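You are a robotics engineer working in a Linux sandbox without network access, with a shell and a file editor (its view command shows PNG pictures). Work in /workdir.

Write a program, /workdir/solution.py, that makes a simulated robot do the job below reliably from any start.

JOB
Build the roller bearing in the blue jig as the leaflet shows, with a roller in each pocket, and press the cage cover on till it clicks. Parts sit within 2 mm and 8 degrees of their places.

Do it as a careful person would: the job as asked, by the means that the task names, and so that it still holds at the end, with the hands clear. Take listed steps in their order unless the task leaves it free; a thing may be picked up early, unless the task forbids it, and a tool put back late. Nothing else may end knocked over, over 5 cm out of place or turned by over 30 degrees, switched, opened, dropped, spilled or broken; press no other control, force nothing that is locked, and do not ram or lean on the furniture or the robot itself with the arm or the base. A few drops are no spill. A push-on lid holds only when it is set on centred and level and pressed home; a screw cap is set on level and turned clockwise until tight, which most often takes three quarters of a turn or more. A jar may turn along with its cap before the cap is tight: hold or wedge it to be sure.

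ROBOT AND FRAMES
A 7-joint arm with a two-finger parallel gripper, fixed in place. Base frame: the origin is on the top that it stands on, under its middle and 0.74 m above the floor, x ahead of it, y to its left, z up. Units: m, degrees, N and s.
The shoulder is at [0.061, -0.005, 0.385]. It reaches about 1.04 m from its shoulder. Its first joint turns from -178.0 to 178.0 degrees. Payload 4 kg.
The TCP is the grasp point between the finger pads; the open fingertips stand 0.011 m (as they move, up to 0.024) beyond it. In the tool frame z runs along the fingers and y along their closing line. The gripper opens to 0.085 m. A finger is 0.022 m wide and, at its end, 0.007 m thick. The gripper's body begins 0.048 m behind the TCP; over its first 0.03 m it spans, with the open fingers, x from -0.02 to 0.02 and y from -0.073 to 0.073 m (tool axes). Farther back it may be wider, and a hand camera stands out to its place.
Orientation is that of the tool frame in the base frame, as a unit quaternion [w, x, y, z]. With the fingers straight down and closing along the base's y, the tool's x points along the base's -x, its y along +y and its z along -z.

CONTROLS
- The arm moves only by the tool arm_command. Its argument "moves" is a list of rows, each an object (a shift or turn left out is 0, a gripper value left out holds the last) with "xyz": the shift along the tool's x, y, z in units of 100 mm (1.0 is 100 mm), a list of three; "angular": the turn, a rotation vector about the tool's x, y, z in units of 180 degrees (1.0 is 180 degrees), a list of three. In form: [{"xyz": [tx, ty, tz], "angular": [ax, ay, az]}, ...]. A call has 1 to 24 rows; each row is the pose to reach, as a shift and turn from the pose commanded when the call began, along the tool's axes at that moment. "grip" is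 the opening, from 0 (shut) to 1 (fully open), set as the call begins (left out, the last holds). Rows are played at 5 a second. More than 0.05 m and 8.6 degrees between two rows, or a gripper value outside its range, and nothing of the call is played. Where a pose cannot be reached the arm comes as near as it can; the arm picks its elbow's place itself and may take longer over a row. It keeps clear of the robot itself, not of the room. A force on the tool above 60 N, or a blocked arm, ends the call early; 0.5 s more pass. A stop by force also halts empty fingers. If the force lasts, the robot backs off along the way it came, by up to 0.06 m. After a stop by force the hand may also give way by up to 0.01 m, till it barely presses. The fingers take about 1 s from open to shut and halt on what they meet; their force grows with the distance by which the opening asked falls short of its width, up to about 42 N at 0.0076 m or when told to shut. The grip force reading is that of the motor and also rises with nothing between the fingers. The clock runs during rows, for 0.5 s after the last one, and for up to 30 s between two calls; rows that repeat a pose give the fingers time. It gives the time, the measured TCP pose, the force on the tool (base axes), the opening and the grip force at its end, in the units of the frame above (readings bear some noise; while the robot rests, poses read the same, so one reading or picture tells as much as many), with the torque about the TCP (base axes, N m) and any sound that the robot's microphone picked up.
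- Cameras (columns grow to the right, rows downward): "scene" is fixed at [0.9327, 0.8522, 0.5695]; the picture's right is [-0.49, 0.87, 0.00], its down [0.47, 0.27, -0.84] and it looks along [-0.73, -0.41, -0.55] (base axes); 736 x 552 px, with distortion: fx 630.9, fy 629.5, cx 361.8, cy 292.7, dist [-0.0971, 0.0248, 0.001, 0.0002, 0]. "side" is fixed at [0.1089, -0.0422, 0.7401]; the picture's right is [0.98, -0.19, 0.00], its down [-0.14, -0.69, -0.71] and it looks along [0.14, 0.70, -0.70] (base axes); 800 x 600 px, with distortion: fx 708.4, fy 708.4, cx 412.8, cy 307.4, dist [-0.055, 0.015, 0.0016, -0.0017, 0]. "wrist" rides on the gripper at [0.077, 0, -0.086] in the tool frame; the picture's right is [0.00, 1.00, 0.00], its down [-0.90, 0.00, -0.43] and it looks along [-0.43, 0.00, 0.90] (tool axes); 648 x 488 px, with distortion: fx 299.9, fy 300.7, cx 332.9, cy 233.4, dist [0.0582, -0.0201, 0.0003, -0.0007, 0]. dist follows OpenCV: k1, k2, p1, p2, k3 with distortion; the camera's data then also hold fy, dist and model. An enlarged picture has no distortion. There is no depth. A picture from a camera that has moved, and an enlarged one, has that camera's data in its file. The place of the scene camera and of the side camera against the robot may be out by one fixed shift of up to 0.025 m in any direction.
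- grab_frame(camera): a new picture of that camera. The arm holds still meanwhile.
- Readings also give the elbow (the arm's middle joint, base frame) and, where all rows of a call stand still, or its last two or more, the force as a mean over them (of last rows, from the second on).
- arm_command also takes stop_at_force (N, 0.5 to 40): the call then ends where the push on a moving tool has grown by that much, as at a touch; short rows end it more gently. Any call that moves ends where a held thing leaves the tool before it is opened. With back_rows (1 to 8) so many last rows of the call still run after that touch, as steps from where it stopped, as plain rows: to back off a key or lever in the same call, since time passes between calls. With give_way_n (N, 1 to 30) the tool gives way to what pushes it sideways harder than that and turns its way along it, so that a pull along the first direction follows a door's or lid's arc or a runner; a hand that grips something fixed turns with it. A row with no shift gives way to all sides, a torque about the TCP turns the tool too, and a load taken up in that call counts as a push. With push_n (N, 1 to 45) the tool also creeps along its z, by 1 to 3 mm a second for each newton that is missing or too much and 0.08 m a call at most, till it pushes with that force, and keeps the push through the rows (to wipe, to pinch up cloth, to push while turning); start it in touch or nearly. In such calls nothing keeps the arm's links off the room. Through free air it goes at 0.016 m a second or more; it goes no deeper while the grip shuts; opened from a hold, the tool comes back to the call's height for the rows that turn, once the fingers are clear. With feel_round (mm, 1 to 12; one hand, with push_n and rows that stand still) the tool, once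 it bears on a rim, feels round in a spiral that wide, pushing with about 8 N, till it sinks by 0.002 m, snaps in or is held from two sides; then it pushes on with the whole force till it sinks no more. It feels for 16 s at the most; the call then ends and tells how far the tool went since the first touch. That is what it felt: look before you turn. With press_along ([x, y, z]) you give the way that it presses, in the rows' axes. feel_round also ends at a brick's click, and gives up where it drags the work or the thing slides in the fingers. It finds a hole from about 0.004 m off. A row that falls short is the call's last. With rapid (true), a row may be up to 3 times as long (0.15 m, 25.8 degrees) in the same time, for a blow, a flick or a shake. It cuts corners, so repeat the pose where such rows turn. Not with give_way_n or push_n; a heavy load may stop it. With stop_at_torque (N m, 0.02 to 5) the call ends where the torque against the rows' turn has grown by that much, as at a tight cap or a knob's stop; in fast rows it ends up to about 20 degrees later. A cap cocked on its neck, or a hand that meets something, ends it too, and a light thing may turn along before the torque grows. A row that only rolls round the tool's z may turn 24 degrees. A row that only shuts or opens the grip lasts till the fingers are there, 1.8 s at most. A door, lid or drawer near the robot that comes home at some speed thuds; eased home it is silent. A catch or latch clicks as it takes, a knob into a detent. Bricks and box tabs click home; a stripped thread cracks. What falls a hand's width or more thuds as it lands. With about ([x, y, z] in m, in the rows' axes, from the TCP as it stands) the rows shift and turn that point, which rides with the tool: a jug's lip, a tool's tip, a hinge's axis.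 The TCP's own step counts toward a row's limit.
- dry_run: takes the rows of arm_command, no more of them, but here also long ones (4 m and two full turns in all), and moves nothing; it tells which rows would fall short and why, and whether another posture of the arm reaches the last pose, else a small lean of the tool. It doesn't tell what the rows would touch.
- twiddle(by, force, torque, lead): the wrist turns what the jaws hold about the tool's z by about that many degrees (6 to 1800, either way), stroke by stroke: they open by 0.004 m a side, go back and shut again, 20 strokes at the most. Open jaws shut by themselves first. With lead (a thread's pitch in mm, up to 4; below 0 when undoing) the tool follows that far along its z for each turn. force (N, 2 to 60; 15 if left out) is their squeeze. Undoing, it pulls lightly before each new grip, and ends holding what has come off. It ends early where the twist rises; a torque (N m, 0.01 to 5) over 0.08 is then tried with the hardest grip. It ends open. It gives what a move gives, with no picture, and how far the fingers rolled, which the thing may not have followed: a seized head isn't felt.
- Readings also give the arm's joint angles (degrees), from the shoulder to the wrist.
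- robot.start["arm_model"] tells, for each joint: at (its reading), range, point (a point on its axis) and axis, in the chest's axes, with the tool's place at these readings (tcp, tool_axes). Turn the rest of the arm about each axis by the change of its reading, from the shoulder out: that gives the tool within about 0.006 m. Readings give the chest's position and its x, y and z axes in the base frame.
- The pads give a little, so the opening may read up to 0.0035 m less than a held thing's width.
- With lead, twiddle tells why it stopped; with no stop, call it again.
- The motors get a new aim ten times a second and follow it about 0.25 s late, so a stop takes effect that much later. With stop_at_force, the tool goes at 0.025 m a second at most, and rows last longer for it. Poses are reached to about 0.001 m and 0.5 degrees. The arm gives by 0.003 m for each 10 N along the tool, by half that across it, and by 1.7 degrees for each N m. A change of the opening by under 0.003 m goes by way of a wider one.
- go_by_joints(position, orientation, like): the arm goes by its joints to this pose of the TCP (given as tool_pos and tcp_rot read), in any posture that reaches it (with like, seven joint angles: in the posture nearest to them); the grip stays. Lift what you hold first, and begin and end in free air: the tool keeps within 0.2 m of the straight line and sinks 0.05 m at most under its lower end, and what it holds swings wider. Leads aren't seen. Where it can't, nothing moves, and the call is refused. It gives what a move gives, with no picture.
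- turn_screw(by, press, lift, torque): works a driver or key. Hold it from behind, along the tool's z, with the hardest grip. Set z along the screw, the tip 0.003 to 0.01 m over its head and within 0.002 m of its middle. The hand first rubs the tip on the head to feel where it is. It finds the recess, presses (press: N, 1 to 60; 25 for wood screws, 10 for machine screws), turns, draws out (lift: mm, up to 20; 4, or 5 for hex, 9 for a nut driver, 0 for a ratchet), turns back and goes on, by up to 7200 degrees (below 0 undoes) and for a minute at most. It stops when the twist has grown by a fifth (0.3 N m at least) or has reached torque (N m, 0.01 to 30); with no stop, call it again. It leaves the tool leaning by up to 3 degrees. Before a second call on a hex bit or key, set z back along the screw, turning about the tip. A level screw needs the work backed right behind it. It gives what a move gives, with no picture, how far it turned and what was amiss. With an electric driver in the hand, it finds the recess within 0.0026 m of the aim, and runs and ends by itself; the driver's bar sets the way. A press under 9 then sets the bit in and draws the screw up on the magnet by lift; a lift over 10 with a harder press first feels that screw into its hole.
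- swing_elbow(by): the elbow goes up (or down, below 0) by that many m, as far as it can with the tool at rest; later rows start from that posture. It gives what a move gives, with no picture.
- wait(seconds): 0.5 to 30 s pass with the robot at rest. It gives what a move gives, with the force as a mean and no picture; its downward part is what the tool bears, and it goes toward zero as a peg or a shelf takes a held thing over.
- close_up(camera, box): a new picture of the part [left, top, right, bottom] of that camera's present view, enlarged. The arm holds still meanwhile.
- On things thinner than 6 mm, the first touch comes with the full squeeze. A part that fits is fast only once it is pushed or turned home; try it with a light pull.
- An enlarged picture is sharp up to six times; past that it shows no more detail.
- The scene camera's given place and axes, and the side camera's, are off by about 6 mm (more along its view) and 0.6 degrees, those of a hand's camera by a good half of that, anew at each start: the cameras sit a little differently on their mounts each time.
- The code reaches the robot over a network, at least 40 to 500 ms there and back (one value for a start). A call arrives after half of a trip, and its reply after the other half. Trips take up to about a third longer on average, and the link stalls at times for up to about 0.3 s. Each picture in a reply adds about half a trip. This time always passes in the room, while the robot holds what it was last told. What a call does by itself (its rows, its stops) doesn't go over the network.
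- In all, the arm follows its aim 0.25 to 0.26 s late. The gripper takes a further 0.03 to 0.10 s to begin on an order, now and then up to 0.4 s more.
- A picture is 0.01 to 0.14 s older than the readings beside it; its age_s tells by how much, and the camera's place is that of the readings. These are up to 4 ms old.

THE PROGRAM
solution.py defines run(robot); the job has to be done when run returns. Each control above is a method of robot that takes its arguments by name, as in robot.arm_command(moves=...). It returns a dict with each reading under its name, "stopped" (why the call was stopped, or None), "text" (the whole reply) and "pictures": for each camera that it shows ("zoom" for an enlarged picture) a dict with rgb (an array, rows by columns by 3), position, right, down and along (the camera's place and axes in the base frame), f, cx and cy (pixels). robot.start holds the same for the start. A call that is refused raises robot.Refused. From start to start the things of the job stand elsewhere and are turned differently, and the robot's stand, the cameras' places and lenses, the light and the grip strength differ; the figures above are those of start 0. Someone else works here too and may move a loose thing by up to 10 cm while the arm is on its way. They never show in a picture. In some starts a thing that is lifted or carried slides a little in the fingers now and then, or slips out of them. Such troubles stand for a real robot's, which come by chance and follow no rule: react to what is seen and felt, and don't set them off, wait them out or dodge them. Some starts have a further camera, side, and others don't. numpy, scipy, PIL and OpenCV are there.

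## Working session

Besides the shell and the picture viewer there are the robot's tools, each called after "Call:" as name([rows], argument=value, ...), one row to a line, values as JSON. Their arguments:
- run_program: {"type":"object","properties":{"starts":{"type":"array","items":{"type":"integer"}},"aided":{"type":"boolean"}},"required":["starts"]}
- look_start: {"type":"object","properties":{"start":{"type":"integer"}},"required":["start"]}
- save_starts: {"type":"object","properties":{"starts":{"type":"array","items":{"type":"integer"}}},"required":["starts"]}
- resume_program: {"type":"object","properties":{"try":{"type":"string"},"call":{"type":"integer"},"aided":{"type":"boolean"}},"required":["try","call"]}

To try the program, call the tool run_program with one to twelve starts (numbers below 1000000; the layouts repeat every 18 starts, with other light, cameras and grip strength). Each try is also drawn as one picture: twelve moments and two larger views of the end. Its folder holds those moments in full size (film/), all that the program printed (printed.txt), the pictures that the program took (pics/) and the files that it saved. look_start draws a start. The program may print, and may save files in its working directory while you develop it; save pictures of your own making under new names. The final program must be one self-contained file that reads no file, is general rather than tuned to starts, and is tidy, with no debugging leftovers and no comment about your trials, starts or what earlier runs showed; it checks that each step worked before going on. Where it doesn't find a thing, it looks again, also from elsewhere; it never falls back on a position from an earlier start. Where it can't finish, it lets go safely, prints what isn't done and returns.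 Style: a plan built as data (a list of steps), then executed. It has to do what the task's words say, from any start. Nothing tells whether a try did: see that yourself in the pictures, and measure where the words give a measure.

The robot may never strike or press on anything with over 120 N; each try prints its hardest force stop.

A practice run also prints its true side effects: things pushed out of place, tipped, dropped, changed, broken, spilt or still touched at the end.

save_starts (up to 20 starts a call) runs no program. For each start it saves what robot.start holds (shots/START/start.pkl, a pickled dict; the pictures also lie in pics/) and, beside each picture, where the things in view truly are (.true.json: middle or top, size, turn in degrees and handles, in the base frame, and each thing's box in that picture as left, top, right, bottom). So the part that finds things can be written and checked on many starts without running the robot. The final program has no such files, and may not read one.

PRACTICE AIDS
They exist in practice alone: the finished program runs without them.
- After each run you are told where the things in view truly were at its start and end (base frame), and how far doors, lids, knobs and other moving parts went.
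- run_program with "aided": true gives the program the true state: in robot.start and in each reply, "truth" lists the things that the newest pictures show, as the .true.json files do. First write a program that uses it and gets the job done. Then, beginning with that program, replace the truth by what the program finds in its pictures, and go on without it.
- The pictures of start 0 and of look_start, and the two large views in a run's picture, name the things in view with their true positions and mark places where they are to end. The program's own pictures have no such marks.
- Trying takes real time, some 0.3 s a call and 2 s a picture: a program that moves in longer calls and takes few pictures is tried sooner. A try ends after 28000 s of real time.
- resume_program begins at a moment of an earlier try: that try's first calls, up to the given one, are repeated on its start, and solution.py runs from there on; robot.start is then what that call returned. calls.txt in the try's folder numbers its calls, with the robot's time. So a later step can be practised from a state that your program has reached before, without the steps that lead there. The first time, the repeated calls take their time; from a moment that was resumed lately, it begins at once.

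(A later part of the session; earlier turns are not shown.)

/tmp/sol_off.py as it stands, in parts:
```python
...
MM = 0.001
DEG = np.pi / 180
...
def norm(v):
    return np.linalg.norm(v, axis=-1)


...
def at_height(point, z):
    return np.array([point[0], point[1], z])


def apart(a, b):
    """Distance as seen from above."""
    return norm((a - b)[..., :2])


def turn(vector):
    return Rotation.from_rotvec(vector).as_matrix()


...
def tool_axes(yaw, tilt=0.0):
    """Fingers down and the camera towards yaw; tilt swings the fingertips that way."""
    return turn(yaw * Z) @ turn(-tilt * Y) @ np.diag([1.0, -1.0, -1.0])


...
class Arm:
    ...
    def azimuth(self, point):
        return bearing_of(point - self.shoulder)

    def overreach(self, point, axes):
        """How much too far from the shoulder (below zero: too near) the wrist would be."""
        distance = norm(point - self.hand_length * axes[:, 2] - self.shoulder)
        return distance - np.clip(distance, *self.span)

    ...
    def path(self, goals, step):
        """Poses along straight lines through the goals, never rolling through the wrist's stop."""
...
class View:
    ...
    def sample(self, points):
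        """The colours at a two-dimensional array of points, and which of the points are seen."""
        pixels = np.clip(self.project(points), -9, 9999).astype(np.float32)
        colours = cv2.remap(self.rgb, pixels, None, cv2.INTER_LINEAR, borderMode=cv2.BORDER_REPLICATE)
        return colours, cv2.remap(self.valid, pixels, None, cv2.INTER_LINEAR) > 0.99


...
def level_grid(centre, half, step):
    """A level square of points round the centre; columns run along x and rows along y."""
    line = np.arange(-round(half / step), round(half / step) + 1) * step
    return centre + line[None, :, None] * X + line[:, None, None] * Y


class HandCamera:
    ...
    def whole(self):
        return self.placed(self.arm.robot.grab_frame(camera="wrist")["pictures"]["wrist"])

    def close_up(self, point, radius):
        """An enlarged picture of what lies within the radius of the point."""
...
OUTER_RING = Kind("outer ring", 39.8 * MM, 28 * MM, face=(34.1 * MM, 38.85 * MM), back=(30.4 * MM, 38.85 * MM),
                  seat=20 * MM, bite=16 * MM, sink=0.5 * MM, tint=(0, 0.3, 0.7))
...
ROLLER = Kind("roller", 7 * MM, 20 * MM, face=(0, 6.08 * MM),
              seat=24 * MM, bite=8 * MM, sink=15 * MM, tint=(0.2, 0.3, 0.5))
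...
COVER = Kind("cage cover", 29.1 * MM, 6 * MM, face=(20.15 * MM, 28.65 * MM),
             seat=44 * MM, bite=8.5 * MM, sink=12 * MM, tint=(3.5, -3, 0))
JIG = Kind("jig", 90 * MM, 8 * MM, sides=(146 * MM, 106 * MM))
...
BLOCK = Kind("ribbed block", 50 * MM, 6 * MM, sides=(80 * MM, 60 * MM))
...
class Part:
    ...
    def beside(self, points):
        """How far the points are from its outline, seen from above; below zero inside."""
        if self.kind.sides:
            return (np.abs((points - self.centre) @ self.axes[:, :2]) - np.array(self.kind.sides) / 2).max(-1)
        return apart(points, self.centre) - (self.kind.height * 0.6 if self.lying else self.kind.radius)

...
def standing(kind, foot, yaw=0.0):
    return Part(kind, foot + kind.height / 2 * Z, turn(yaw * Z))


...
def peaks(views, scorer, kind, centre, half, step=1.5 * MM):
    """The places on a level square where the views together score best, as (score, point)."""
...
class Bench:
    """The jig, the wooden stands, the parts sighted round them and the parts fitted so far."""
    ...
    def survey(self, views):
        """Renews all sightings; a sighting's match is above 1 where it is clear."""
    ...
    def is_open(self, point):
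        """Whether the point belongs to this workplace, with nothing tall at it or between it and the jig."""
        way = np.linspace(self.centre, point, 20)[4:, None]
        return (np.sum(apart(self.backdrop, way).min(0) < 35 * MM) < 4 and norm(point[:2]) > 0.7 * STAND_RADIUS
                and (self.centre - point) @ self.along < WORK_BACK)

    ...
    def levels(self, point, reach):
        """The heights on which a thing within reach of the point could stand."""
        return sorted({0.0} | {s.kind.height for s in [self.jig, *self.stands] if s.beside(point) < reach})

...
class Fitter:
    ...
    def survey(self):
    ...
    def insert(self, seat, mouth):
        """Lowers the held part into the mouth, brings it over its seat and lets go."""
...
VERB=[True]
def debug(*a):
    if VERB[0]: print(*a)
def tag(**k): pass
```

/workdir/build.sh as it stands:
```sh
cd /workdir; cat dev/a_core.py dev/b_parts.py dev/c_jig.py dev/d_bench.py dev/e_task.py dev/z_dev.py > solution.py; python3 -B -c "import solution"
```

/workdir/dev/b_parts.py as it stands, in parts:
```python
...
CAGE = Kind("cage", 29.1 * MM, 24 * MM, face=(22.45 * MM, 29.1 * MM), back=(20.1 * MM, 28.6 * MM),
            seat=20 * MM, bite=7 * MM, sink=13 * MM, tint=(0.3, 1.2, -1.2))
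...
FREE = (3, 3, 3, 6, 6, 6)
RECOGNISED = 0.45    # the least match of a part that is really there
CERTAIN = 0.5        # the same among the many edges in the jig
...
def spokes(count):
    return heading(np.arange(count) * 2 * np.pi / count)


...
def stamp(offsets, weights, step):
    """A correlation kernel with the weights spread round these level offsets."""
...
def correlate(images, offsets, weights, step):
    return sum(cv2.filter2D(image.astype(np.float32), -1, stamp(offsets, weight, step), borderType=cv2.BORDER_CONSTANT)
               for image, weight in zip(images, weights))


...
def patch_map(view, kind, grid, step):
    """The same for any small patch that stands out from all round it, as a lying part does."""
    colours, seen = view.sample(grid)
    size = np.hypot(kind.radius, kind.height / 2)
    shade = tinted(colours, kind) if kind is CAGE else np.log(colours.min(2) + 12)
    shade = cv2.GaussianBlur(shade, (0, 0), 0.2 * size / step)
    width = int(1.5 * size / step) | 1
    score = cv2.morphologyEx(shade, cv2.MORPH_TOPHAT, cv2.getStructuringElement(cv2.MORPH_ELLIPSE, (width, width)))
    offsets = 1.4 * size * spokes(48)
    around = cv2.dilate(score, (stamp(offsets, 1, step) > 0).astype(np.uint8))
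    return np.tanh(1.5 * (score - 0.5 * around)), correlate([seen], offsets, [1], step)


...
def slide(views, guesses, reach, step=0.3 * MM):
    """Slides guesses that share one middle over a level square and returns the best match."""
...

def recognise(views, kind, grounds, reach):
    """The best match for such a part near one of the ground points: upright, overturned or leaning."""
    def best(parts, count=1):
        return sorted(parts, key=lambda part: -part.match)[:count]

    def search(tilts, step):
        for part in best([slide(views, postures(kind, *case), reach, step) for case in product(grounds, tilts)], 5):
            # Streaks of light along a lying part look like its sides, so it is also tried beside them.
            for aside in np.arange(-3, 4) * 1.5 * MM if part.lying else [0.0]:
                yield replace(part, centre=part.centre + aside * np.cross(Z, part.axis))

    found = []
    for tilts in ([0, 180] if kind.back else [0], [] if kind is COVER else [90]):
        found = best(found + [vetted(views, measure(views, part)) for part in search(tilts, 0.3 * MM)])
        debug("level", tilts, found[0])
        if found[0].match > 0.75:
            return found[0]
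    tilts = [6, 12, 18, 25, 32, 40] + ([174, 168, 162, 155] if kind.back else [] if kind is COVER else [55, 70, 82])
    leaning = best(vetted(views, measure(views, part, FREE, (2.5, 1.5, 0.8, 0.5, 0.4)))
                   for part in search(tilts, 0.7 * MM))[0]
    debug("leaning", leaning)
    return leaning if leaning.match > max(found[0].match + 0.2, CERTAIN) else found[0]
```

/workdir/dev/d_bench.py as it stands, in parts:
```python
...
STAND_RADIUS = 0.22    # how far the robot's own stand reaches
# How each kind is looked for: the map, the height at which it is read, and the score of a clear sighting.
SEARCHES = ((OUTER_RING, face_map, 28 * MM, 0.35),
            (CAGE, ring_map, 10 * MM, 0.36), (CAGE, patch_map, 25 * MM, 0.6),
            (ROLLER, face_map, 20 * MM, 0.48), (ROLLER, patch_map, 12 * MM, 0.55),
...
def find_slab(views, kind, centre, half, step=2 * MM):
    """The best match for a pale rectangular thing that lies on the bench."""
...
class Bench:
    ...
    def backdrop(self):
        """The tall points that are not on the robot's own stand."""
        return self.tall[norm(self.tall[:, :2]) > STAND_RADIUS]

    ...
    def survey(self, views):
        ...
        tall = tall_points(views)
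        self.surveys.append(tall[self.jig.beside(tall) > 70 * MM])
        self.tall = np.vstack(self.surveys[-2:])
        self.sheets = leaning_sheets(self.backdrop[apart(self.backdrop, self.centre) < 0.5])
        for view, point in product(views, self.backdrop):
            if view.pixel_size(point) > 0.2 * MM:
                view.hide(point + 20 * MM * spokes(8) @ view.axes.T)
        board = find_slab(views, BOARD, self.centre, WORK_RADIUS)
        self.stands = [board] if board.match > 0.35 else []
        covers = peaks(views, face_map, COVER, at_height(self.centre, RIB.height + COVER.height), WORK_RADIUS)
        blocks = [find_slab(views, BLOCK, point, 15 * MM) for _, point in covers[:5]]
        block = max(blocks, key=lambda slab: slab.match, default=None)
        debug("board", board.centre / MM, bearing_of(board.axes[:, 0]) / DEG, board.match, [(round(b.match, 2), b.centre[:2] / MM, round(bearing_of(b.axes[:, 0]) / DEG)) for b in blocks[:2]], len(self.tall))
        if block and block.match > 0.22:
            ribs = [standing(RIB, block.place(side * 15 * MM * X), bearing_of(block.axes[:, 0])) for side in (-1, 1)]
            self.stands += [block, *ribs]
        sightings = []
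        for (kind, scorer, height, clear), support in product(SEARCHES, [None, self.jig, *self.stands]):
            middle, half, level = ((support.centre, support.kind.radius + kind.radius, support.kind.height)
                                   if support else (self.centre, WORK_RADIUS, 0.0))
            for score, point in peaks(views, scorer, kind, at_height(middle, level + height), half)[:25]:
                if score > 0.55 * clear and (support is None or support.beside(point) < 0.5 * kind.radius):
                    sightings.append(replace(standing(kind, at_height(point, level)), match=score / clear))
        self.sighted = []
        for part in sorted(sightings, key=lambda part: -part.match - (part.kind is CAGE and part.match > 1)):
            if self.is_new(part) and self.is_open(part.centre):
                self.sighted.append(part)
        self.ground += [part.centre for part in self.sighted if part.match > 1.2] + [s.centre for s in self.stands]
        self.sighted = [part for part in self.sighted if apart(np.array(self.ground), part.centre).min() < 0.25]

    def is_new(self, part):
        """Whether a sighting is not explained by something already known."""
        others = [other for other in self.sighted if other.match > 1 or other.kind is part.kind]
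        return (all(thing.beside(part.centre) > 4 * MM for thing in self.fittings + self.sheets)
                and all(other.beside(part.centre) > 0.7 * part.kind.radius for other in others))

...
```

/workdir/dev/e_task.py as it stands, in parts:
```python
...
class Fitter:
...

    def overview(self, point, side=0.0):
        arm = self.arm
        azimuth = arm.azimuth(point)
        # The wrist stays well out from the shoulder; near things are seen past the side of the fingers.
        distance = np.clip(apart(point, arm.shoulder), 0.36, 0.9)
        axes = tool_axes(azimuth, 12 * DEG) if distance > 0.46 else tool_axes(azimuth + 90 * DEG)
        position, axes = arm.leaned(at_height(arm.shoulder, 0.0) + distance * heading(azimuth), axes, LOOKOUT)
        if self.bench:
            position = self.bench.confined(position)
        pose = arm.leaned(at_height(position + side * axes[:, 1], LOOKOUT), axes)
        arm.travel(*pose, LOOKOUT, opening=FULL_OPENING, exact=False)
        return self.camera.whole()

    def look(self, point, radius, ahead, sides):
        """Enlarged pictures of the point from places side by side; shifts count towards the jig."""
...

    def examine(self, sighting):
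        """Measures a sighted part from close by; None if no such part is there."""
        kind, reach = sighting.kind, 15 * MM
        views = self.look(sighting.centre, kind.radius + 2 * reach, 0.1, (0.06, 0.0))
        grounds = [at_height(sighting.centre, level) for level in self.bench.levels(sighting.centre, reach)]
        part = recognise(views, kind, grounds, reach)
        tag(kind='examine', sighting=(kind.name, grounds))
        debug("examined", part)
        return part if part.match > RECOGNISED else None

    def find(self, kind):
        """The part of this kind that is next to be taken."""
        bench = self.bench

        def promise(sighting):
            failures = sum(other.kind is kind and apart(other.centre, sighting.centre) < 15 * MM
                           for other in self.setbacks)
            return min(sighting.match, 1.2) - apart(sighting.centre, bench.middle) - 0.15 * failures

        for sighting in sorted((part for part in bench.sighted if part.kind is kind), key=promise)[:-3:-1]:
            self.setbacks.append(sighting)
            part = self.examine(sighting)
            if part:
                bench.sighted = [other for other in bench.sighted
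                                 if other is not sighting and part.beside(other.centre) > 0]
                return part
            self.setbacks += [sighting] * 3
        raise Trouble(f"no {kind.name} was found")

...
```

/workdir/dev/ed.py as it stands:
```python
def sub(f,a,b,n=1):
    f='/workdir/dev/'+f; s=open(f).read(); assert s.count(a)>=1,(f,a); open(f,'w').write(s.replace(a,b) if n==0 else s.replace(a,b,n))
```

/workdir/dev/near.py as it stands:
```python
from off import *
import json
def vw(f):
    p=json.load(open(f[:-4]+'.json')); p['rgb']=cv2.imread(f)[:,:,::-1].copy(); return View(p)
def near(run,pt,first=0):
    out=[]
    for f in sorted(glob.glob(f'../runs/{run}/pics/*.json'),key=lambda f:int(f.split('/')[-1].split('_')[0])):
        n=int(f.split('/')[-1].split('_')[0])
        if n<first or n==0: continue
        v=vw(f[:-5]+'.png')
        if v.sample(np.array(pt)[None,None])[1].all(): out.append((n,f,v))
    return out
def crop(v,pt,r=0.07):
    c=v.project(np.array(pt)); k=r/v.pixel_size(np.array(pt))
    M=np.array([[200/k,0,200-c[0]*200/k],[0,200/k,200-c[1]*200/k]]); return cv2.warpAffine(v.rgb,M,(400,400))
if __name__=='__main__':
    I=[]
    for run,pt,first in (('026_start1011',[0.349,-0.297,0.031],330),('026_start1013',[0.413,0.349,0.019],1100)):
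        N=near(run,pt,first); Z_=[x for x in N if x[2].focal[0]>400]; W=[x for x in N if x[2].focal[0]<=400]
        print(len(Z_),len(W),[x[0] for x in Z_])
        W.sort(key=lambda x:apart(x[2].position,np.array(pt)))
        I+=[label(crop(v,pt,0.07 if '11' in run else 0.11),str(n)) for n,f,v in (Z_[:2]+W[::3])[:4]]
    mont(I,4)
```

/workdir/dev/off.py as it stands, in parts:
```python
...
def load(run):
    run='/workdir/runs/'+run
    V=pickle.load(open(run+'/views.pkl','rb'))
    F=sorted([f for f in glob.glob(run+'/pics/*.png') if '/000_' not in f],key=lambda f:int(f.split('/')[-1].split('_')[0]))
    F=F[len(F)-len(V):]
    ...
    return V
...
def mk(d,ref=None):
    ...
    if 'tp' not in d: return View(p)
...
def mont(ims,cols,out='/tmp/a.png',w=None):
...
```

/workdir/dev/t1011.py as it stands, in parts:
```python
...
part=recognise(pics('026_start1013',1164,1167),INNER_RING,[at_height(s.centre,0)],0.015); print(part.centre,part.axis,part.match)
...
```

View /tmp/a.png

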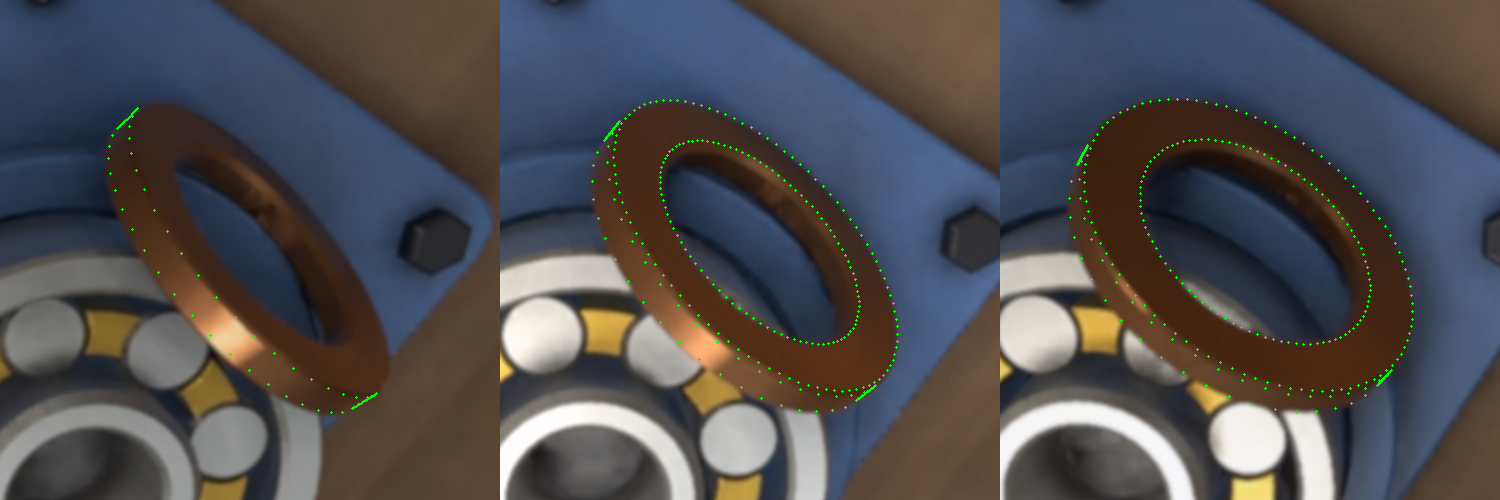

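```bash
cd /workdir; for d in runs/0{1[0-8],25,26}_*; do if [ -s $d/printed.txt ] && ! grep -q "DROP" $d/debug.txt 2>/dev/null; then n=$(grep -v "bearing is built" $d/printed.txt | wc -l); if [ $n -gt 0 ]; then echo "$d: $(grep -v 'bearing is built' $d/printed.txt | head -4 | cut -c1-110 | tr '\n' '|')"; fi; fi; done | tail -30; ls -d runs/0{1[0-8],25,26}_* | wc -l
```

```text
runs/010_start30: lay the cover on the cage: stopped in row 12: the held thing left the tool|lay the cover on the cage: no cage cover was found|lay the cover on the cage: no cage cover was found|lay the cover on the cage: no cage cover was found|
runs/010_start31: lay the cover on the cage: the fingers missed the cage cover|
runs/010_start35: put a roller in pocket 2: stopped in row 1: the held thing left the tool|set the inner ring between the rollers: stopped in row 8: the held thing left the tool|
runs/010_start9: put a roller in pocket 4: the roller is no longer where it was|lay the cover on the cage: the fingers missed the cage cover|lay the cover on the cage: the fingers missed the cage cover|lay the cover on the cage: the arm fell short of its pose|
runs/011_start18: find the parts: it found no way there; nothing moved|find the parts: it found no way there; nothing moved|find the parts: it found no way there; nothing moved|Not done: find the parts; set the outer ring in the jig; set the cage in the outer ring; put a roller in pocke|
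runs/011_start22: lay the cover on the cage: the hand cannot bring the cage cover to its seat|
runs/011_start24: set the cage in the outer ring: no cage was found|set the cage in the outer ring: no cage was found|set the cage in the outer ring: no cage was found|set the cage in the outer ring: no cage was found|
runs/012_start18: , normals, window * MM)|                          ~~~~~~~~~~~~~^^^^^^^^^^^^^^^^^^^^^^^^^^^^^^^^^^^^|  File "solution.py", line 668, in nearest_edges|    colours, seen = view.sample(points[:, None] + ways[:, None] * normals[:, None])|
runs/012_start33: , normals, window * MM)|                          ~~~~~~~~~~~~~^^^^^^^^^^^^^^^^^^^^^^^^^^^^^^^^^^^^|  File "solution.py", line 668, in nearest_edges|    colours, seen = view.sample(points[:, None] + ways[:, None] * normals[:, None])|
runs/013_start45: find the jig: stopped in row 22: the force on the tool passed its limit at 63 N (the readings are from after t|find the jig: stopped in row 3: the force on the tool passed its limit at 60 N (the readings are from after th|find the jig: stopped in row 3: the force on the tool passed its limit at 69 N (the readings are from after th|Not done: find the jig; find the parts; set the outer ring in the jig; set the cage in the outer ring; put a r|
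runs/017_start54: put a roller in pocket 3: the roller is not made out in the fingers|put a roller in pocket 4: stopped in row 12: the held thing left the tool|put a roller in pocket 5: the roller is no longer where it was|put a roller in pocket 6: stopped in row 1: the held thing left the tool|
runs/017_start55: put a roller in pocket 6: the roller is no longer where it was|
runs/017_start59: put a roller in pocket 4: stopped in row 1: the held thing left the tool|
runs/017_start60: set the cage in the outer ring: stopped in row 5: the held thing left the tool|put a roller in pocket 2: stopped in row 5: the held thing left the tool|
runs/017_start62: set the outer ring in the jig: the outer ring is no longer where it was|
runs/017_start69: put a roller in pocket 5: the roller is no longer where it was|
runs/018_start72: set the cage in the outer ring: stopped in row 6: the held thing left the tool|
runs/018_start73: set the cage in the outer ring: no cage was found|
runs/018_start76: find the jig: stopped in row 11: the force on the tool passed its limit at 70 N (the readings are from after t|find the jig: stopped in row 11: the force on the tool passed its limit at 73 N (the readings are from after t|find the jig: stopped in row 11: the force on the tool passed its limit at 71 N (the readings are from after t|take the hand clear: stopped in row 2: the force on the tool passed its limit at 60 N (the readings are from a|
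runs/018_start77: set the cage in the outer ring: stopped in row 8: the held thing left the tool|
runs/018_start82: put a roller in pocket 4: the fingers missed the roller|put a roller in pocket 8: stopped in row 9: the held thing left the tool|
runs/018_start86: put a roller in pocket 7: the roller is no longer where it was|
runs/018_start88: put a roller in pocket 3: stopped in row 9: the held thing left the tool|put a roller in pocket 3: the roller is no longer where it was|
runs/025_start322: put a roller in pocket 8: the roller has left the fingers|set the inner ring between the rollers: stopped in row 7: the held thing left the tool|
runs/025_start323: set the inner ring between the rollers: the fingers missed the inner ring|
runs/025_start327: set the cage in the outer ring: the cage is no longer where it was|
runs/025_start372: lay the cover on the cage: stopped in row 7: the held thing left the tool|
runs/026_start1010: set the outer ring in the jig: the outer ring is no longer where it was|
runs/026_start1011: set the cage in the outer ring: the cage has left the fingers|set the cage in the outer ring: no cage was found|set the cage in the outer ring: no cage was found|set the cage in the outer ring: no cage was found|
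runs/026_start1013: set the outer ring in the jig: stopped in row 5: the held thing left the tool|put a roller in pocket 2: the roller is no longer where it was|set the inner ring between the rollers: stopped in row 4: the held thing left the tool|set the inner ring between the rollers: the hand cannot get at the inner ring|
78
```

```bash
cd /workdir; cat > /tmp/t.py <<'E'
import pickle,glob,numpy as np,os
np.set_printoptions(suppress=True,precision=0)
for f in sorted(glob.glob('/workdir/runs/*/log.pkl')):
    d=os.path.dirname(f)
    if not os.path.exists(d+'/views.pkl'): continue
    try: L=pickle.load(open(f,'rb')); V=pickle.load(open(d+'/views.pkl','rb'))
    except Exception: continue
    J=[v['jig'][0] for v in V if isinstance(v,dict) and v.get('kind')=='survey']
    if not J: continue
    last=None
    for i,(n,k,r) in enumerate(L):
        if n=='arm_command' and len(k['moves'])==1 and 'grip' in k: last=(np.array(r['tool_pos']),r['grip_width'])
        if 'left the tool' in (r.get('stopped') or '') and last:
            p=np.array(r['tool_pos'])
            if p[2]<0.085 and np.linalg.norm((p-J[0])[:2])<0.005: continue
            print(d[14:],'w',round(last[1]*1000),'from source',round(np.linalg.norm((p-last[0])[:2])*1000),'to jig',round(np.linalg.norm((p-J[0])[:2])*1000),'z',round(p[2]*1000))
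E
python3 /tmp/t.py | tail -40; cat dev/c_jig.py | head -30
```

```text
007_start9 w 57 from source 164 to jig 2 z 97
008_start13 w 14 from source 1 to jig 121 z 73
008_start15 w 14 from source 240 to jig 26 z 98
008_start15 w 58 from source 6 to jig 399 z 50
008_start16 w 14 from source 1 to jig 145 z 74
008_start7 w 58 from source 6 to jig 399 z 61
010_start13 w 50 from source 0 to jig 410 z 38
010_start22 w 58 from source 25 to jig 378 z 58
010_start22 w 58 from source 172 to jig 220 z 110
010_start23 w 80 from source 156 to jig 3 z 90
010_start27 w 58 from source 419 to jig 4 z 90
010_start30 w 58 from source 356 to jig 1 z 87
010_start35 w 14 from source 1 to jig 69 z 75
010_start35 w 37 from source 302 to jig 2 z 106
012_start24 w 14 from source 15 to jig 105 z 180
012_start24 w 14 from source 67 to jig 139 z 74
012_start26 w 14 from source 21 to jig 148 z 58
013_start36 w 14 from source 160 to jig 102 z 111
013_start37 w 57 from source 310 to jig 141 z 75
013_start39 w 80 from source 166 to jig 38 z 111
013_start39 w 14 from source 89 to jig 24 z 109
013_start40 w 56 from source 3 to jig 200 z 75
017_start54 w 14 from source 80 to jig 38 z 111
017_start54 w 14 from source 22 to jig 125 z 53
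017_start54 w 58 from source 17 to jig 316 z 178
017_start59 w 14 from source 2 to jig 67 z 83
017_start60 w 57 from source 10 to jig 188 z 70
017_start60 w 14 from source 11 to jig 220 z 62
025_start322 w 37 from source 227 to jig 4 z 109
025_start372 w 58 from source 144 to jig 212 z 110
027_start1011 w 80 from source 1 to jig 162 z 64
027_start1011 w 37 from source 139 to jig 16 z 124

# ---------------------------------------------------------------- the jig

JIG_MARKS = np.array([[0, 0, 24.8], [64, 44, 10.6], [-64, 44, 10.6], [-64, -44, 10.6], [64, -44, 10.6]]) * MM
MARK_RADII = np.array([12.8, 5.7, 5.7, 5.7, 5.7]) * MM


def blue_plates(views, near, reach=0.55, step=2 * MM):
    """Blue patches within reach of a point that are about as large as the jig, the likeliest first."""
    grid = level_grid(at_height(near, 10 * MM), 1.4 * reach, step)
    plates = []
    for view, level in product(views, (0.2, 0.28, 0.36)):
        colours, seen = view.sample(grid)
        blue = blueness(colours)
        mask = seen & (blue > np.median(blue[seen] if seen.any() else blue) + level)
        mask = cv2.morphologyEx(mask.astype(np.uint8), cv2.MORPH_OPEN, np.ones((3, 3), np.uint8))
        for outline in cv2.findContours(mask, cv2.RETR_EXTERNAL, cv2.CHAIN_APPROX_SIMPLE)[0]:
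            (column, row), sides, angle = cv2.minAreaRect(outline)
            foot = at_height(grid[0, 0] + step * (column * X + row * Y), 0.0)
            if min(sides) * step > 0.06 and apart(foot, near) < reach:
                misfit = np.abs(np.log(np.sort(sides)[::-1] * step / JIG.sides)).sum()
                plate = standing(JIG, foot, (angle + 90 * (sides[0] < sides[1])) * DEG)
                plates.append(replace(plate, match=cv2.contourArea(outline) / np.prod(sides) - misfit))
    plates.sort(key=lambda plate: 0.5 * apart(plate.centre, near) - plate.match)
    return [plate for plate in plates if plate.match > 0.4]


def jig_lookouts(pictures):
    """Places at which to look for the jig, the likeliest first; they keep to the middle of the workplace."""
    views = {name: View(picture) for name, picture in pictures.items()}
```

```bash
cd /workdir/dev; cat ed.py; cat > /tmp/e.py <<'E'
import sys; sys.path.insert(0,'/workdir/dev')
from ed import sub
sub('d_bench.py','''        return (all(thing.beside(part.centre) > 4 * MM for thing in self.fittings + self.sheets)
                and all(''','''        fixtures = [thing for thing in self.fittings + self.sheets if thing.kind.radius > 0.5 * part.kind.radius]
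        return (all(thing.beside(part.centre) > 4 * MM for thing in fixtures)
                and all(''')
sub('d_bench.py','''        blocks = [find_slab(views, BLOCK, point, 15 * MM) for _, point in covers[:5]]
''','''        blocks = [find_slab(views, BLOCK, point, 15 * MM) for point in known + [point for _, point in covers[:5]]]
''')
sub('d_bench.py','''        self.stands = [board] if''','''        known = [stand.centre for stand in self.stands if stand.kind is BLOCK]
        self.stands = [board] if''')
sub('d_bench.py','''SEARCHES = ((OUTER_RING, face_map, 28 * MM, 0.35),
''','''SEARCHES = ((OUTER_RING, face_map, 28 * MM, 0.35), (OUTER_RING, patch_map, 55 * MM, 0.6),
''')
E
python3 /tmp/e.py; grep -n "DROP\|TROUBLE\|sighted" ../runs/027_start1013/debug.txt | cut -c1-60; cat t1011.py
```

```text
def sub(f,a,b,n=1):
    f='/workdir/dev/'+f; s=open(f).read(); assert s.count(a)>=1,(f,a); open(f,'w').write(s.replace(a,b) if n==0 else s.replace(a,b,n))
15:[98|v26] sighted [('cage', 1.48, [413.0, 99.0, 0.0]), ('c
25:[117|v30] DROP outer ring 33.45 [473.82 237.96 102.6 ]
26:[120|v30] TROUBLE x 
29:[174|v46] sighted [('cage', 1.48, [413.0, 97.0, 0.0]), ('
35:[189|v51] TROUBLE no outer ring was found 
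38:[240|v67] sighted [('cage', 1.31, [413.0, 99.0, 0.0]), ('
44:[255|v72] TROUBLE no outer ring was found 
47:[308|v88] sighted [('cage', 1.46, [413.0, 99.0, 0.0]), ('
53:[323|v93] TROUBLE no outer ring was found 
56:[375|v109] sighted [('cage', 1.6, [413.0, 99.0, 0.0]), ('
62:[390|v114] TROUBLE no outer ring was found 
65:[440|v130] sighted [('cage', 1.46, [413.0, 99.0, 0.0]), (
71:[455|v135] TROUBLE no outer ring was found 
from near import *
def pics(run,a,b): return [vw(f) for f in sorted(glob.glob(f'../runs/{run}/pics/*.png'),key=lambda f:int(f.split('/')[-1].split('_')[0])) if a<=int(f.split('/')[-1].split('_')[0])<=b]
VERB[0]=False
V=[v for v in pics('026_start1011',391,448) if v.focal[0]<400]; print(len(V))
b=Bench(standing(JIG,np.array([.35,-.233,0]),0))
pt=np.array([0.349,-0.297,0.031])
o=Bench.is_new
def spy(s,p):
    r=o(s,p)
    if p.kind is CAGE and apart(p.centre,pt)<0.05: print(p.centre/MM,round(p.match,2),r,round(s.fittings[0].beside(p.centre)/MM))
    return r
Bench.is_new=spy
b.survey(V)
print([(p.kind.name,round(p.match,2),(p.foot/MM).round().tolist()) for p in b.sighted if apart(p.centre,pt)<0.07 or p.kind is CAGE])
V=[v for v in pics('026_start1013',1100,1163) if v.focal[0]<400][-16:]
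b=Bench(standing(JIG,np.array([.5,.217,0]),0)); b.survey(V)
s=[p for p in b.sighted if p.kind is INNER_RING][0]; print(s.centre,s.match)
part=recognise(pics('026_start1013',1164,1167),INNER_RING,[at_height(s.centre,0)],0.015); print(part.centre,part.axis,part.match)
b.sighted=[p for p in b.sighted if p is not s and part.beside(p.centre)>0]
pickle.dump((b,part),open('/tmp/b1013.pkl','wb'))
print('sheet gap',b.sheets[0].beside(part.centre))
ob=b.obstacles(part.centre,part.kind.radius)
print(sorted([(round(b.room(ob,*g.pose(b.settled(part)),g.width)/MM,1),round(g.yaw/DEG),round(g.tilt/DEG)) for g in grips(part)])[-3:])
```

```bash
cd /workdir/dev; cat > tsv.py <<'E'
import sys,time; sys.path.insert(0,'/workdir/dev')
from off import *
VERB[0]=False
def surveys(run):
    V=[v for v in load(run) if v.get('kind')=='survey']
    for i in range(0,len(V)-15,16): yield V[i:i+16]
if __name__=='__main__':
  for arg in sys.argv[1:]:
    run,*ix=arg.split(':'); b=None
    for i,S in enumerate(surveys(run)):
        if str(i) not in (ix or ['0']): continue
        b=b or Bench(standing(JIG,*S[0]['jig'])); b.survey([mk(v) for v in S])
        print(run,i,[s.kind.name[:3] for s in b.stands[:2]],'rollers',[round(float(p.match),2) for p in b.sighted if p.kind is ROLLER][6:9],[(p.kind.name[:6],round(float(p.match),2),*(p.foot/MM).round().astype(int).tolist()) for p in b.sighted if p.kind is not ROLLER][:8])
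E
(python3 tsv.py 027_start1013:0:1:2:3 > /tmp/o1 &  python3 tsv.py 027_start308:3:4 027_start306:17:18 >/tmp/o2; wait); cat /tmp/o1 /tmp/o2
```

```text
027_start1013 0 ['dri', 'rib'] rollers [1.34, 1.06, 0.72] [('cage', 1.48, 413, 99, 0), ('cage c', 2.32, 818, 84, 6), ('inner ', 1.99, 390, 202, 0), ('outer ', 1.8, 378, 316, 0), ('cage c', 0.62, 441, 180, 0)]
027_start1013 1 ['dri', 'rib'] rollers [1.29, 1.03, 0.9] [('cage', 1.48, 413, 97, 0), ('cage c', 2.35, 817, 83, 6), ('inner ', 1.88, 389, 202, 0), ('cage c', 0.62, 441, 180, 0), ('inner ', 0.61, 609, 369, 0)]
027_start1013 2 ['dri', 'rib'] rollers [1.33, 1.22, 0.71] [('cage', 1.31, 413, 99, 0), ('cage c', 2.29, 817, 83, 6), ('inner ', 1.91, 390, 201, 0)]
027_start1013 3 ['dri', 'rib'] rollers [1.3, 1.01, 0.97] [('cage', 1.46, 413, 99, 0), ('cage c', 2.28, 816, 85, 14), ('inner ', 1.86, 389, 202, 0), ('cage c', 0.69, 443, 180, 0)]
027_start308 3 ['dri', 'rib'] rollers [1.46, 1.45, 0.93] [('cage', 2.26, 429, 169, 0), ('cage c', 2.24, 885, 157, 6), ('inner ', 2.12, 375, 268, 0)]
027_start308 4 ['dri', 'rib'] rollers [1.48, 1.42, 0.73] [('cage', 2.17, 428, 169, 0), ('cage c', 2.22, 885, 157, 6), ('inner ', 1.79, 375, 268, 0)]
027_start306 17 ['dri', 'rib'] rollers [] [('outer ', 0.6, 68, 743, 0), ('cage c', 0.56, 270, 521, 0)]
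027_start306 18 ['dri', 'rib'] rollers [0.73, 0.72, 0.72] [('outer ', 0.66, 89, 758, 0), ('cage c', 0.59, 206, 1029, 0)]
```

```bash
cd /workdir/dev; cat > /tmp/t.py <<'E'
import sys; sys.path.insert(0,'/workdir/dev')
from tsv import *
S=list(surveys('027_start1013'))[1]
views=[mk(v) for v in S]; pt=np.array([.608,.375,.04])
raw=[mk(v) for v in S]
b=Bench(standing(JIG,*S[0]['jig'])); b.survey(views)
print('sheet',b.sheets[0].beside(pt),b.is_open(pt),np.sort(apart(b.tall,pt))[:8]/MM)
for h in (40,55,70):
  for vs in (views,raw): print(h,[(round(s,2),((p-pt)/MM).round()) for s,p in peaks(vs,patch_map,OUTER_RING,at_height(pt,h*MM),0.15)[:3]])
ims=[]
for v in views:
    c,seen=v.sample(level_grid(at_height(pt,.04),0.1,0.001))
    if raw[views.index(v)].sample(pt[None,None])[1].all(): ims.append(c*(0.5+0.5*seen[...,None]))
mont(ims[:12],6,w=250)
E
python3 /tmp/t.py
```

```text
sheet 0.011753967352233538 True [45.97 51.62 52.89 57.04 57.04 57.04 57.04 57.14]
40 [(np.float64(0.14), array([  6., -15.,  -0.]))]
40 [(np.float64(0.49), array([-12., -11.,  -0.])), (np.float64(0.36), array([52., 39., -0.]))]
55 [(np.float64(0.11), array([ 14., -21.,  15.]))]
55 [(np.float64(0.52), array([-12., -11.,  15.])), (np.float64(0.33), array([54., 40., 15.])), (np.float64(0.11), array([-86.,  74.,  15.]))]
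70 []
70 [(np.float64(0.47), array([-15.,  -2.,  30.])), (np.float64(0.22), array([58., 36., 30.])), (np.float64(0.16), array([-92.,  69.,  30.]))]
```

View /tmp/a.png

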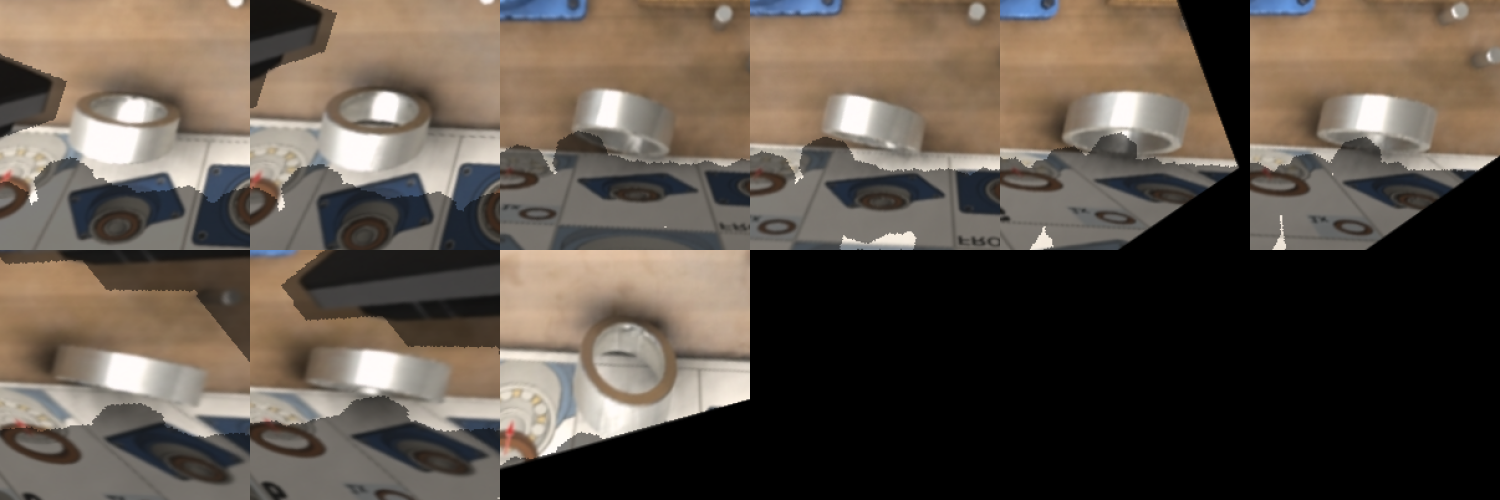

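```bash
cd /workdir/dev; cat > /tmp/e.py <<'E'
import sys; sys.path.insert(0,'/workdir/dev')
from ed import sub
sub('b_parts.py','''    offsets = 1.4 * size * spokes(48)
    around = cv2.dilate(score, (stamp(offsets, 1, step) > 0).astype(np.uint8))
    return np.tanh(1.5 * (score - 0.5 * around)), correlate([seen], offsets, [1], step)''','''    around = cv2.dilate(score, (stamp(1.4 * size * spokes(48), 1, step) > 0).astype(np.uint8))
    return np.tanh(1.5 * (score - 0.5 * around)), correlate([seen], 17 * MM * spokes(48), [1], step)''')
sub('d_bench.py','patch_map, 55 * MM, 0.6','patch_map, 50 * MM, 0.6')
E
python3 /tmp/e.py; ls -d ../runs/025_* | xargs -n1 basename > /tmp/l; time (python3 tsv.py 027_start1013:0:1:2:3 $(head -3 /tmp/l) > /tmp/o1 &  python3 tsv.py 027_start306:17:18 $(tail -n +4 /tmp/l) >/tmp/o2; wait); cat /tmp/o1 /tmp/o2
```

```text
027_start1013 0 ['dri', 'rib'] rollers [1.34, 1.06, 0.72] [('cage', 1.48, 413, 99, 0), ('cage c', 2.32, 818, 84, 6), ('inner ', 1.99, 390, 202, 0), ('outer ', 1.8, 378, 316, 0), ('cage c', 0.62, 441, 180, 0)]
027_start1013 1 ['dri', 'rib'] rollers [1.29, 1.03, 0.9] [('cage', 1.48, 413, 97, 0), ('cage c', 2.35, 817, 83, 6), ('inner ', 1.88, 389, 202, 0), ('cage c', 0.62, 441, 180, 0), ('outer ', 0.58, 597, 366, 0)]
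027_start1013 2 ['dri', 'rib'] rollers [1.33, 1.22, 0.71] [('cage', 1.31, 413, 99, 0), ('cage c', 2.29, 817, 83, 6), ('inner ', 1.91, 390, 201, 0)]
027_start1013 3 ['dri', 'rib'] rollers [1.3, 1.01, 0.97] [('cage', 1.46, 413, 99, 0), ('cage c', 2.28, 816, 85, 14), ('inner ', 1.86, 389, 202, 0), ('cage c', 0.69, 443, 180, 0)]
025_start322 0 ['dri', 'rib'] rollers [1.44, 1.29, 0.55] [('cage', 1.76, 346, 228, 0), ('cage c', 2.39, 764, 325, 14), ('inner ', 1.94, 385, 25, 0), ('outer ', 1.92, 611, 345, 0)]
025_start323 0 ['dri', 'rib'] rollers [1.42, 1.4, 0.55] [('cage', 1.48, 298, -194, 0), ('cage c', 2.38, 772, -374, 6), ('outer ', 2.07, 340, -356, 0), ('inner ', 1.96, 174, -350, 0), ('cage c', 0.59, 390, -273, 0)]
025_start327 0 ['dri', 'rib'] rollers [1.57, 1.56, 0.58] [('cage', 1.39, 306, -361, 0), ('outer ', 2.23, 168, -326, 0), ('inner ', 2.19, 209, -76, 0), ('cage c', 1.9, 728, -173, 14), ('cage c', 0.59, 120, 116, 0)]
027_start306 17 ['dri', 'rib'] rollers [] [('cage c', 0.56, 270, 521, 0)]
027_start306 18 ['dri', 'rib'] rollers [0.73, 0.72, 0.72] [('cage c', 0.59, 206, 1029, 0)]
025_start342 0 ['dri', 'rib'] rollers [1.35, 1.33, 0.84] [('cage', 1.94, 47, 545, 0), ('cage c', 2.4, 450, 735, 6), ('outer ', 1.96, 135, 333, 0), ('inner ', 1.67, 6, 384, 0)]
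025_start351 0 ['dri', 'rib'] rollers [1.51, 1.5, 0.93] [('cage', 1.93, 266, -30, 0), ('cage c', 2.33, 746, -287, 6), ('inner ', 2.01, 276, -302, 0), ('outer ', 1.82, 290, -405, 0), ('outer ', 0.88, 116, 129, 0)]
025_start372 0 ['dri', 'rib'] rollers [1.48, 1.4, 0.75] [('cage', 1.91, 258, 361, 0), ('cage c', 2.52, 657, 245, 6), ('outer ', 1.95, 103, 321, 0), ('inner ', 1.61, 345, 111, 0)]
025_start393 0 ['dri', 'rib'] rollers [1.29, 1.28, 0.72] [('cage', 1.38, 333, 369, 0), ('cage c', 2.03, 902, 154, 0), ('outer ', 1.88, 315, 205, 0), ('inner ', 1.86, 216, 49, 0), ('cage c', 0.55, 443, 180, 0)]
025_start397 0 ['dri', 'rib'] rollers [1.52, 1.48] [('outer ', 2.28, 362, -42, 0), ('cage c', 2.24, 770, -182, 6), ('cage', 1.12, 118, -231, 0), ('inner ', 2.1, 368, -319, 0), ('cage c', 0.57, 340, -223, 0)]
real	2m10.836s
user	4m11.484s
sys	0m2.089s
```

```bash
cd /workdir/dev; sed -i 's/if score > 0.55 \* clear/if score > 0.35 * clear/' d_bench.py; cat > /tmp/t.py <<'E'
import sys; sys.path.insert(0,'/workdir/dev')
from tsv import *
run,kind,ix={'a':('027_start1013',OUTER_RING,range(1,6)),'b':('027_start306',COVER,range(17,21))}[sys.argv[1]]
b=None
for i,S in enumerate(surveys(run)):
    if i not in [0,*ix]: continue
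    b=b or Bench(standing(JIG,*S[0]['jig'])); b.survey([mk(v) for v in S])
    print(i,len(b.sighted),[(round(float(p.match),2),*(p.foot/MM).round().astype(int).tolist()) for p in sorted(b.sighted,key=lambda p:apart(p.centre,b.middle)-p.match) if p.kind is kind][:6])
E
(python3 /tmp/t.py a >/tmp/o1 & python3 /tmp/t.py b >/tmp/o2; wait); cat /tmp/o1 /tmp/o2
```

```text
0 32 [(1.8, 378, 316, 0)]
1 39 [(0.58, 597, 366, 0)]
2 35 [(0.47, 594, 369, 0)]
3 38 []
4 32 []
5 34 []
0 35 [(2.27, 449, 735, 6), (0.52, 270, 519, 0), (0.44, 383, 486, 0), (0.45, 185, 438, 0), (0.42, 425, 608, 0), (0.41, 131, 492, 0)]
17 34 [(0.56, 270, 521, 0), (0.48, 381, 488, 0), (0.4, 213, 575, 0), (0.43, 186, 440, 0), (0.44, 422, 609, 16), (0.48, 448, 724, 6)]
18 41 [(0.5, 270, 521, 0), (0.46, 236, 575, 8), (0.43, 380, 492, 16), (0.52, 446, 723, 6), (0.42, 425, 606, 0), (0.42, 129, 492, 0)]
```

```bash
cd /workdir/dev; cat > /tmp/e.py <<'E'
import sys; sys.path.insert(0,'/workdir/dev')
from ed import sub
sub('d_bench.py','''        """The tall points that are not on the robot's own stand."""
        return self.tall[norm(self.tall[:, :2]) > STAND_RADIUS]''','''        """The tall points that are not on the robot's own stand and too high for a ring on its edge."""
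        return self.tall[(norm(self.tall[:, :2]) > STAND_RADIUS) & (self.tall[:, 2] > 2 * OUTER_RING.radius + 7 * MM)]''')
E
python3 /tmp/e.py; (python3 /tmp/t.py a >/tmp/o1 & python3 tsv.py $(head -5 /tmp/l) >/tmp/o2; wait); cat /tmp/o1 /tmp/o2
```

```text
0 32 [(1.8, 378, 316, 0)]
1 40 [(0.61, 594, 372, 0)]
2 35 [(0.53, 596, 370, 0)]
3 40 [(0.66, 596, 373, 0)]
4 32 [(0.56, 594, 370, 0)]
5 34 [(0.64, 593, 375, 0)]
025_start322 0 ['dri', 'rib'] rollers [1.44, 1.29, 0.55] [('cage', 1.76, 346, 228, 0), ('cage c', 2.39, 764, 325, 14), ('inner ', 1.94, 385, 25, 0), ('outer ', 1.92, 611, 345, 0), ('cage c', 0.52, 442, 180, 0), ('cage', 0.47, 562, 262, 0), ('cage c', 0.46, 605, 238, 0), ('cage c', 0.45, 440, 256, 0)]
025_start323 0 ['dri', 'rib'] rollers [1.42, 1.4, 0.55] [('cage', 1.48, 298, -194, 0), ('cage c', 2.38, 772, -374, 6), ('outer ', 2.07, 340, -356, 0), ('inner ', 1.96, 174, -350, 0), ('cage c', 0.59, 390, -273, 0), ('cage c', 0.46, 391, -192, 0), ('cage c', 0.46, 733, -234, 0), ('cage c', 0.43, 604, -195, 0)]
025_start327 0 ['dri', 'rib'] rollers [1.57, 1.56, 0.58] [('cage', 1.39, 306, -361, 0), ('outer ', 2.23, 168, -326, 0), ('inner ', 2.19, 209, -76, 0), ('cage c', 1.9, 728, -173, 14), ('outer ', 0.88, 159, 59, 0), ('cage c', 0.59, 120, 116, 0), ('inner ', 0.54, 116, 136, 0), ('cage c', 0.54, 290, -274, 0)]
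025_start342 0 ['dri', 'rib'] rollers [1.35, 1.33, 0.84] [('cage', 1.94, 47, 545, 0), ('cage c', 2.4, 450, 735, 6), ('outer ', 1.96, 135, 333, 0), ('inner ', 1.67, 6, 384, 0), ('cage c', 0.46, 426, 609, 0), ('cage c', 0.45, 383, 488, 0), ('cage c', 0.45, 186, 440, 0), ('cage c', 0.4, 674, 555, 0)]
025_start351 0 ['dri', 'rib'] rollers [1.51, 1.5, 0.93] [('cage', 1.93, 266, -30, 0), ('cage c', 2.33, 746, -287, 6), ('inner ', 2.01, 276, -302, 0), ('outer ', 1.82, 290, -405, 0), ('outer ', 0.88, 116, 129, 0), ('cage c', 0.53, 290, -225, 0), ('inner ', 0.48, 180, 159, 0), ('cage c', 0.47, 201, 90, 0)]
```

```bash
cd /workdir/dev; cat > /tmp/e.py <<'E'
import sys; sys.path.insert(0,'/workdir/dev')
from ed import sub
sub('e_task.py','''    def overview(self, point, side=0.0):
        arm = self.arm
''','''    def overview(self, point, side=0.0, radius=None):
        """A picture from high over the point; given a radius, an enlarged one."""
        arm = self.arm
''')
sub('e_task.py','''        return self.camera.whole()
''','''        return self.camera.close_up(point, radius) if radius else self.camera.whole()
''')
sub('e_task.py','''    def examine(self, sighting):
        """Measures a sighted part from close by; None if no such part is there."""
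        kind, reach = sighting.kind, 15 * MM
        views = self.look(sighting.centre, kind.radius + 2 * reach, 0.1, (0.06, 0.0))
        grounds = [at_height(sighting.centre, level) for level in self.bench.levels(sighting.centre, reach)]
        part = recognise(views, kind, grounds, reach)
        tag(kind='examine', sighting=(kind.name, grounds))
        debug("examined", part)
        return part if part.match > RECOGNISED else None
''','''    def identify(self, views, sighting, reach):
        grounds = [at_height(sighting.centre, level) for level in self.bench.levels(sighting.centre, reach)]
        tag(kind='examine', sighting=(sighting.kind.name, grounds), reach=reach)
        return recognise(views, sighting.kind, grounds, reach)

    def examine(self, sighting):
        """Measures a sighted part from close by; None if no such part is there."""
        views = self.look(sighting.centre, sighting.kind.radius + 30 * MM, 0.1, (0.06, 0.0))
        part = self.identify(views, sighting, 15 * MM)
        debug("examined", part)
        return part if part.match > RECOGNISED else None

    def examine_warily(self, sighting):
        """The same, but with a first look from high up: a faint sighting may be some tall thing."""
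        views = [self.overview(sighting.centre, side, sighting.kind.radius + 40 * MM) for side in (-0.04, 0.04)]
        part = self.identify(views, sighting, 28 * MM)
        debug("from afar", sighting.centre / MM, sighting.match, part)
        in_reach = self.arm.overreach(part.centre, tool_axes(self.arm.azimuth(part.centre), 55 * DEG)) <= 0
        return self.examine(part) if part.match > SUSPECTED and in_reach else None
''')
sub('e_task.py','''key=promise)[:-3:-1]:
            self.setbacks.append(sighting)
            part = self.examine(sighting)
''','''key=promise)[:-4:-1]:
            self.setbacks.append(sighting)
            part = self.examine(sighting) if sighting.match > 1 else self.examine_warily(sighting)
''')
sub('b_parts.py','''RECOGNISED = 0.45 ''','''SUSPECTED = 0.3      # the least match from afar that is worth a closer look
RECOGNISED = 0.45 ''')
sub('b_parts.py','''def recognise(views''','''def nudged(views, part):
    """Brings a rough guess at a leaning part close enough for a fit, by small turns and rises."""
    ways = np.array(list(product((-1, 0, 1), (-1, 0, 1), (-1, 0, 1) if part.kind is CAGE else [0])))
    for step in (4, 3, 1.5):
        guesses = [replace(part, axes=part.axes @ turn(step * DEG * way)) for way in ways]
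        part = max((slide(views, [replace(guess, centre=guess.centre + rise * Z) for guess in guesses], 4 * MM, 0.5 * MM)
                    for rise in np.array([-0.6, 0, 0.6]) * step * MM), key=lambda guess: guess.match)
    return part


def recognise(views''')
E
python3 /tmp/e.py; cat > /tmp/t.py <<'E'
import sys,time; sys.path.insert(0,'/workdir/dev')
from off import *
NM = {'outer ring': 'outer ring', 'cage': 'brass cage', 'roller': 'steel roller', 'inner ring': 'inner ring', 'cage cover': 'bronze cage cover'}
C=[]
for d in sorted(glob.glob('/workdir/runs/0[12]*/views.pkl')):
    run=d.split('/')[-2]
    if run<'014': continue
    try: V=load(run)
    except Exception as e: continue
    for i,v in enumerate(V):
        if v.get('kind') in('examine','stray') and v.get('truth') is not None:
            name,c,reach=(v['sighting'][0],v['sighting'][1][0],0.018) if v['kind']=='examine' else (v['part'],v['jig'][0],0.062)
            T=[t for t in v['truth'] if t['name']==NM[name] and apart(np.array(t['centre']),c)<reach and not(v['kind']=='stray' and name=='roller' and t['tilt']<4 and abs(t['centre'][2]-.034)<.002)]
            C.append((run,i,v['kind'],name,[(t['centre'],t['tilt']) for t in T]))
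pickle.dump(C,open('/tmp/cases.pkl','wb'))
from collections import Counter
def cls(c):
    if not c[4]: return 'none'
    t=c[4][0][1]; return 'up' if t<4 or t>176 else 'lie' if abs(t-90)<4 else 'lean'
print(sorted(Counter((c[2],c[3],cls(c)) for c in C).items()))
E
python3 /tmp/t.py
```

```text
[(('examine', 'cage', 'none'), 4), (('examine', 'cage', 'up'), 3), (('examine', 'cage cover', 'lean'), 2), (('examine', 'cage cover', 'none'), 4), (('examine', 'cage cover', 'up'), 1), (('examine', 'inner ring', 'none'), 9), (('examine', 'inner ring', 'up'), 7), (('examine', 'outer ring', 'lie'), 3), (('examine', 'outer ring', 'up'), 14), (('examine', 'roller', 'lie'), 23), (('examine', 'roller', 'none'), 23), (('examine', 'roller', 'up'), 29), (('stray', 'cage', 'lean'), 1), (('stray', 'cage', 'none'), 5), (('stray', 'cage cover', 'none'), 7), (('stray', 'inner ring', 'none'), 4), (('stray', 'outer ring', 'none'), 13), (('stray', 'roller', 'none'), 4), (('stray', 'roller', 'up'), 9)]
```

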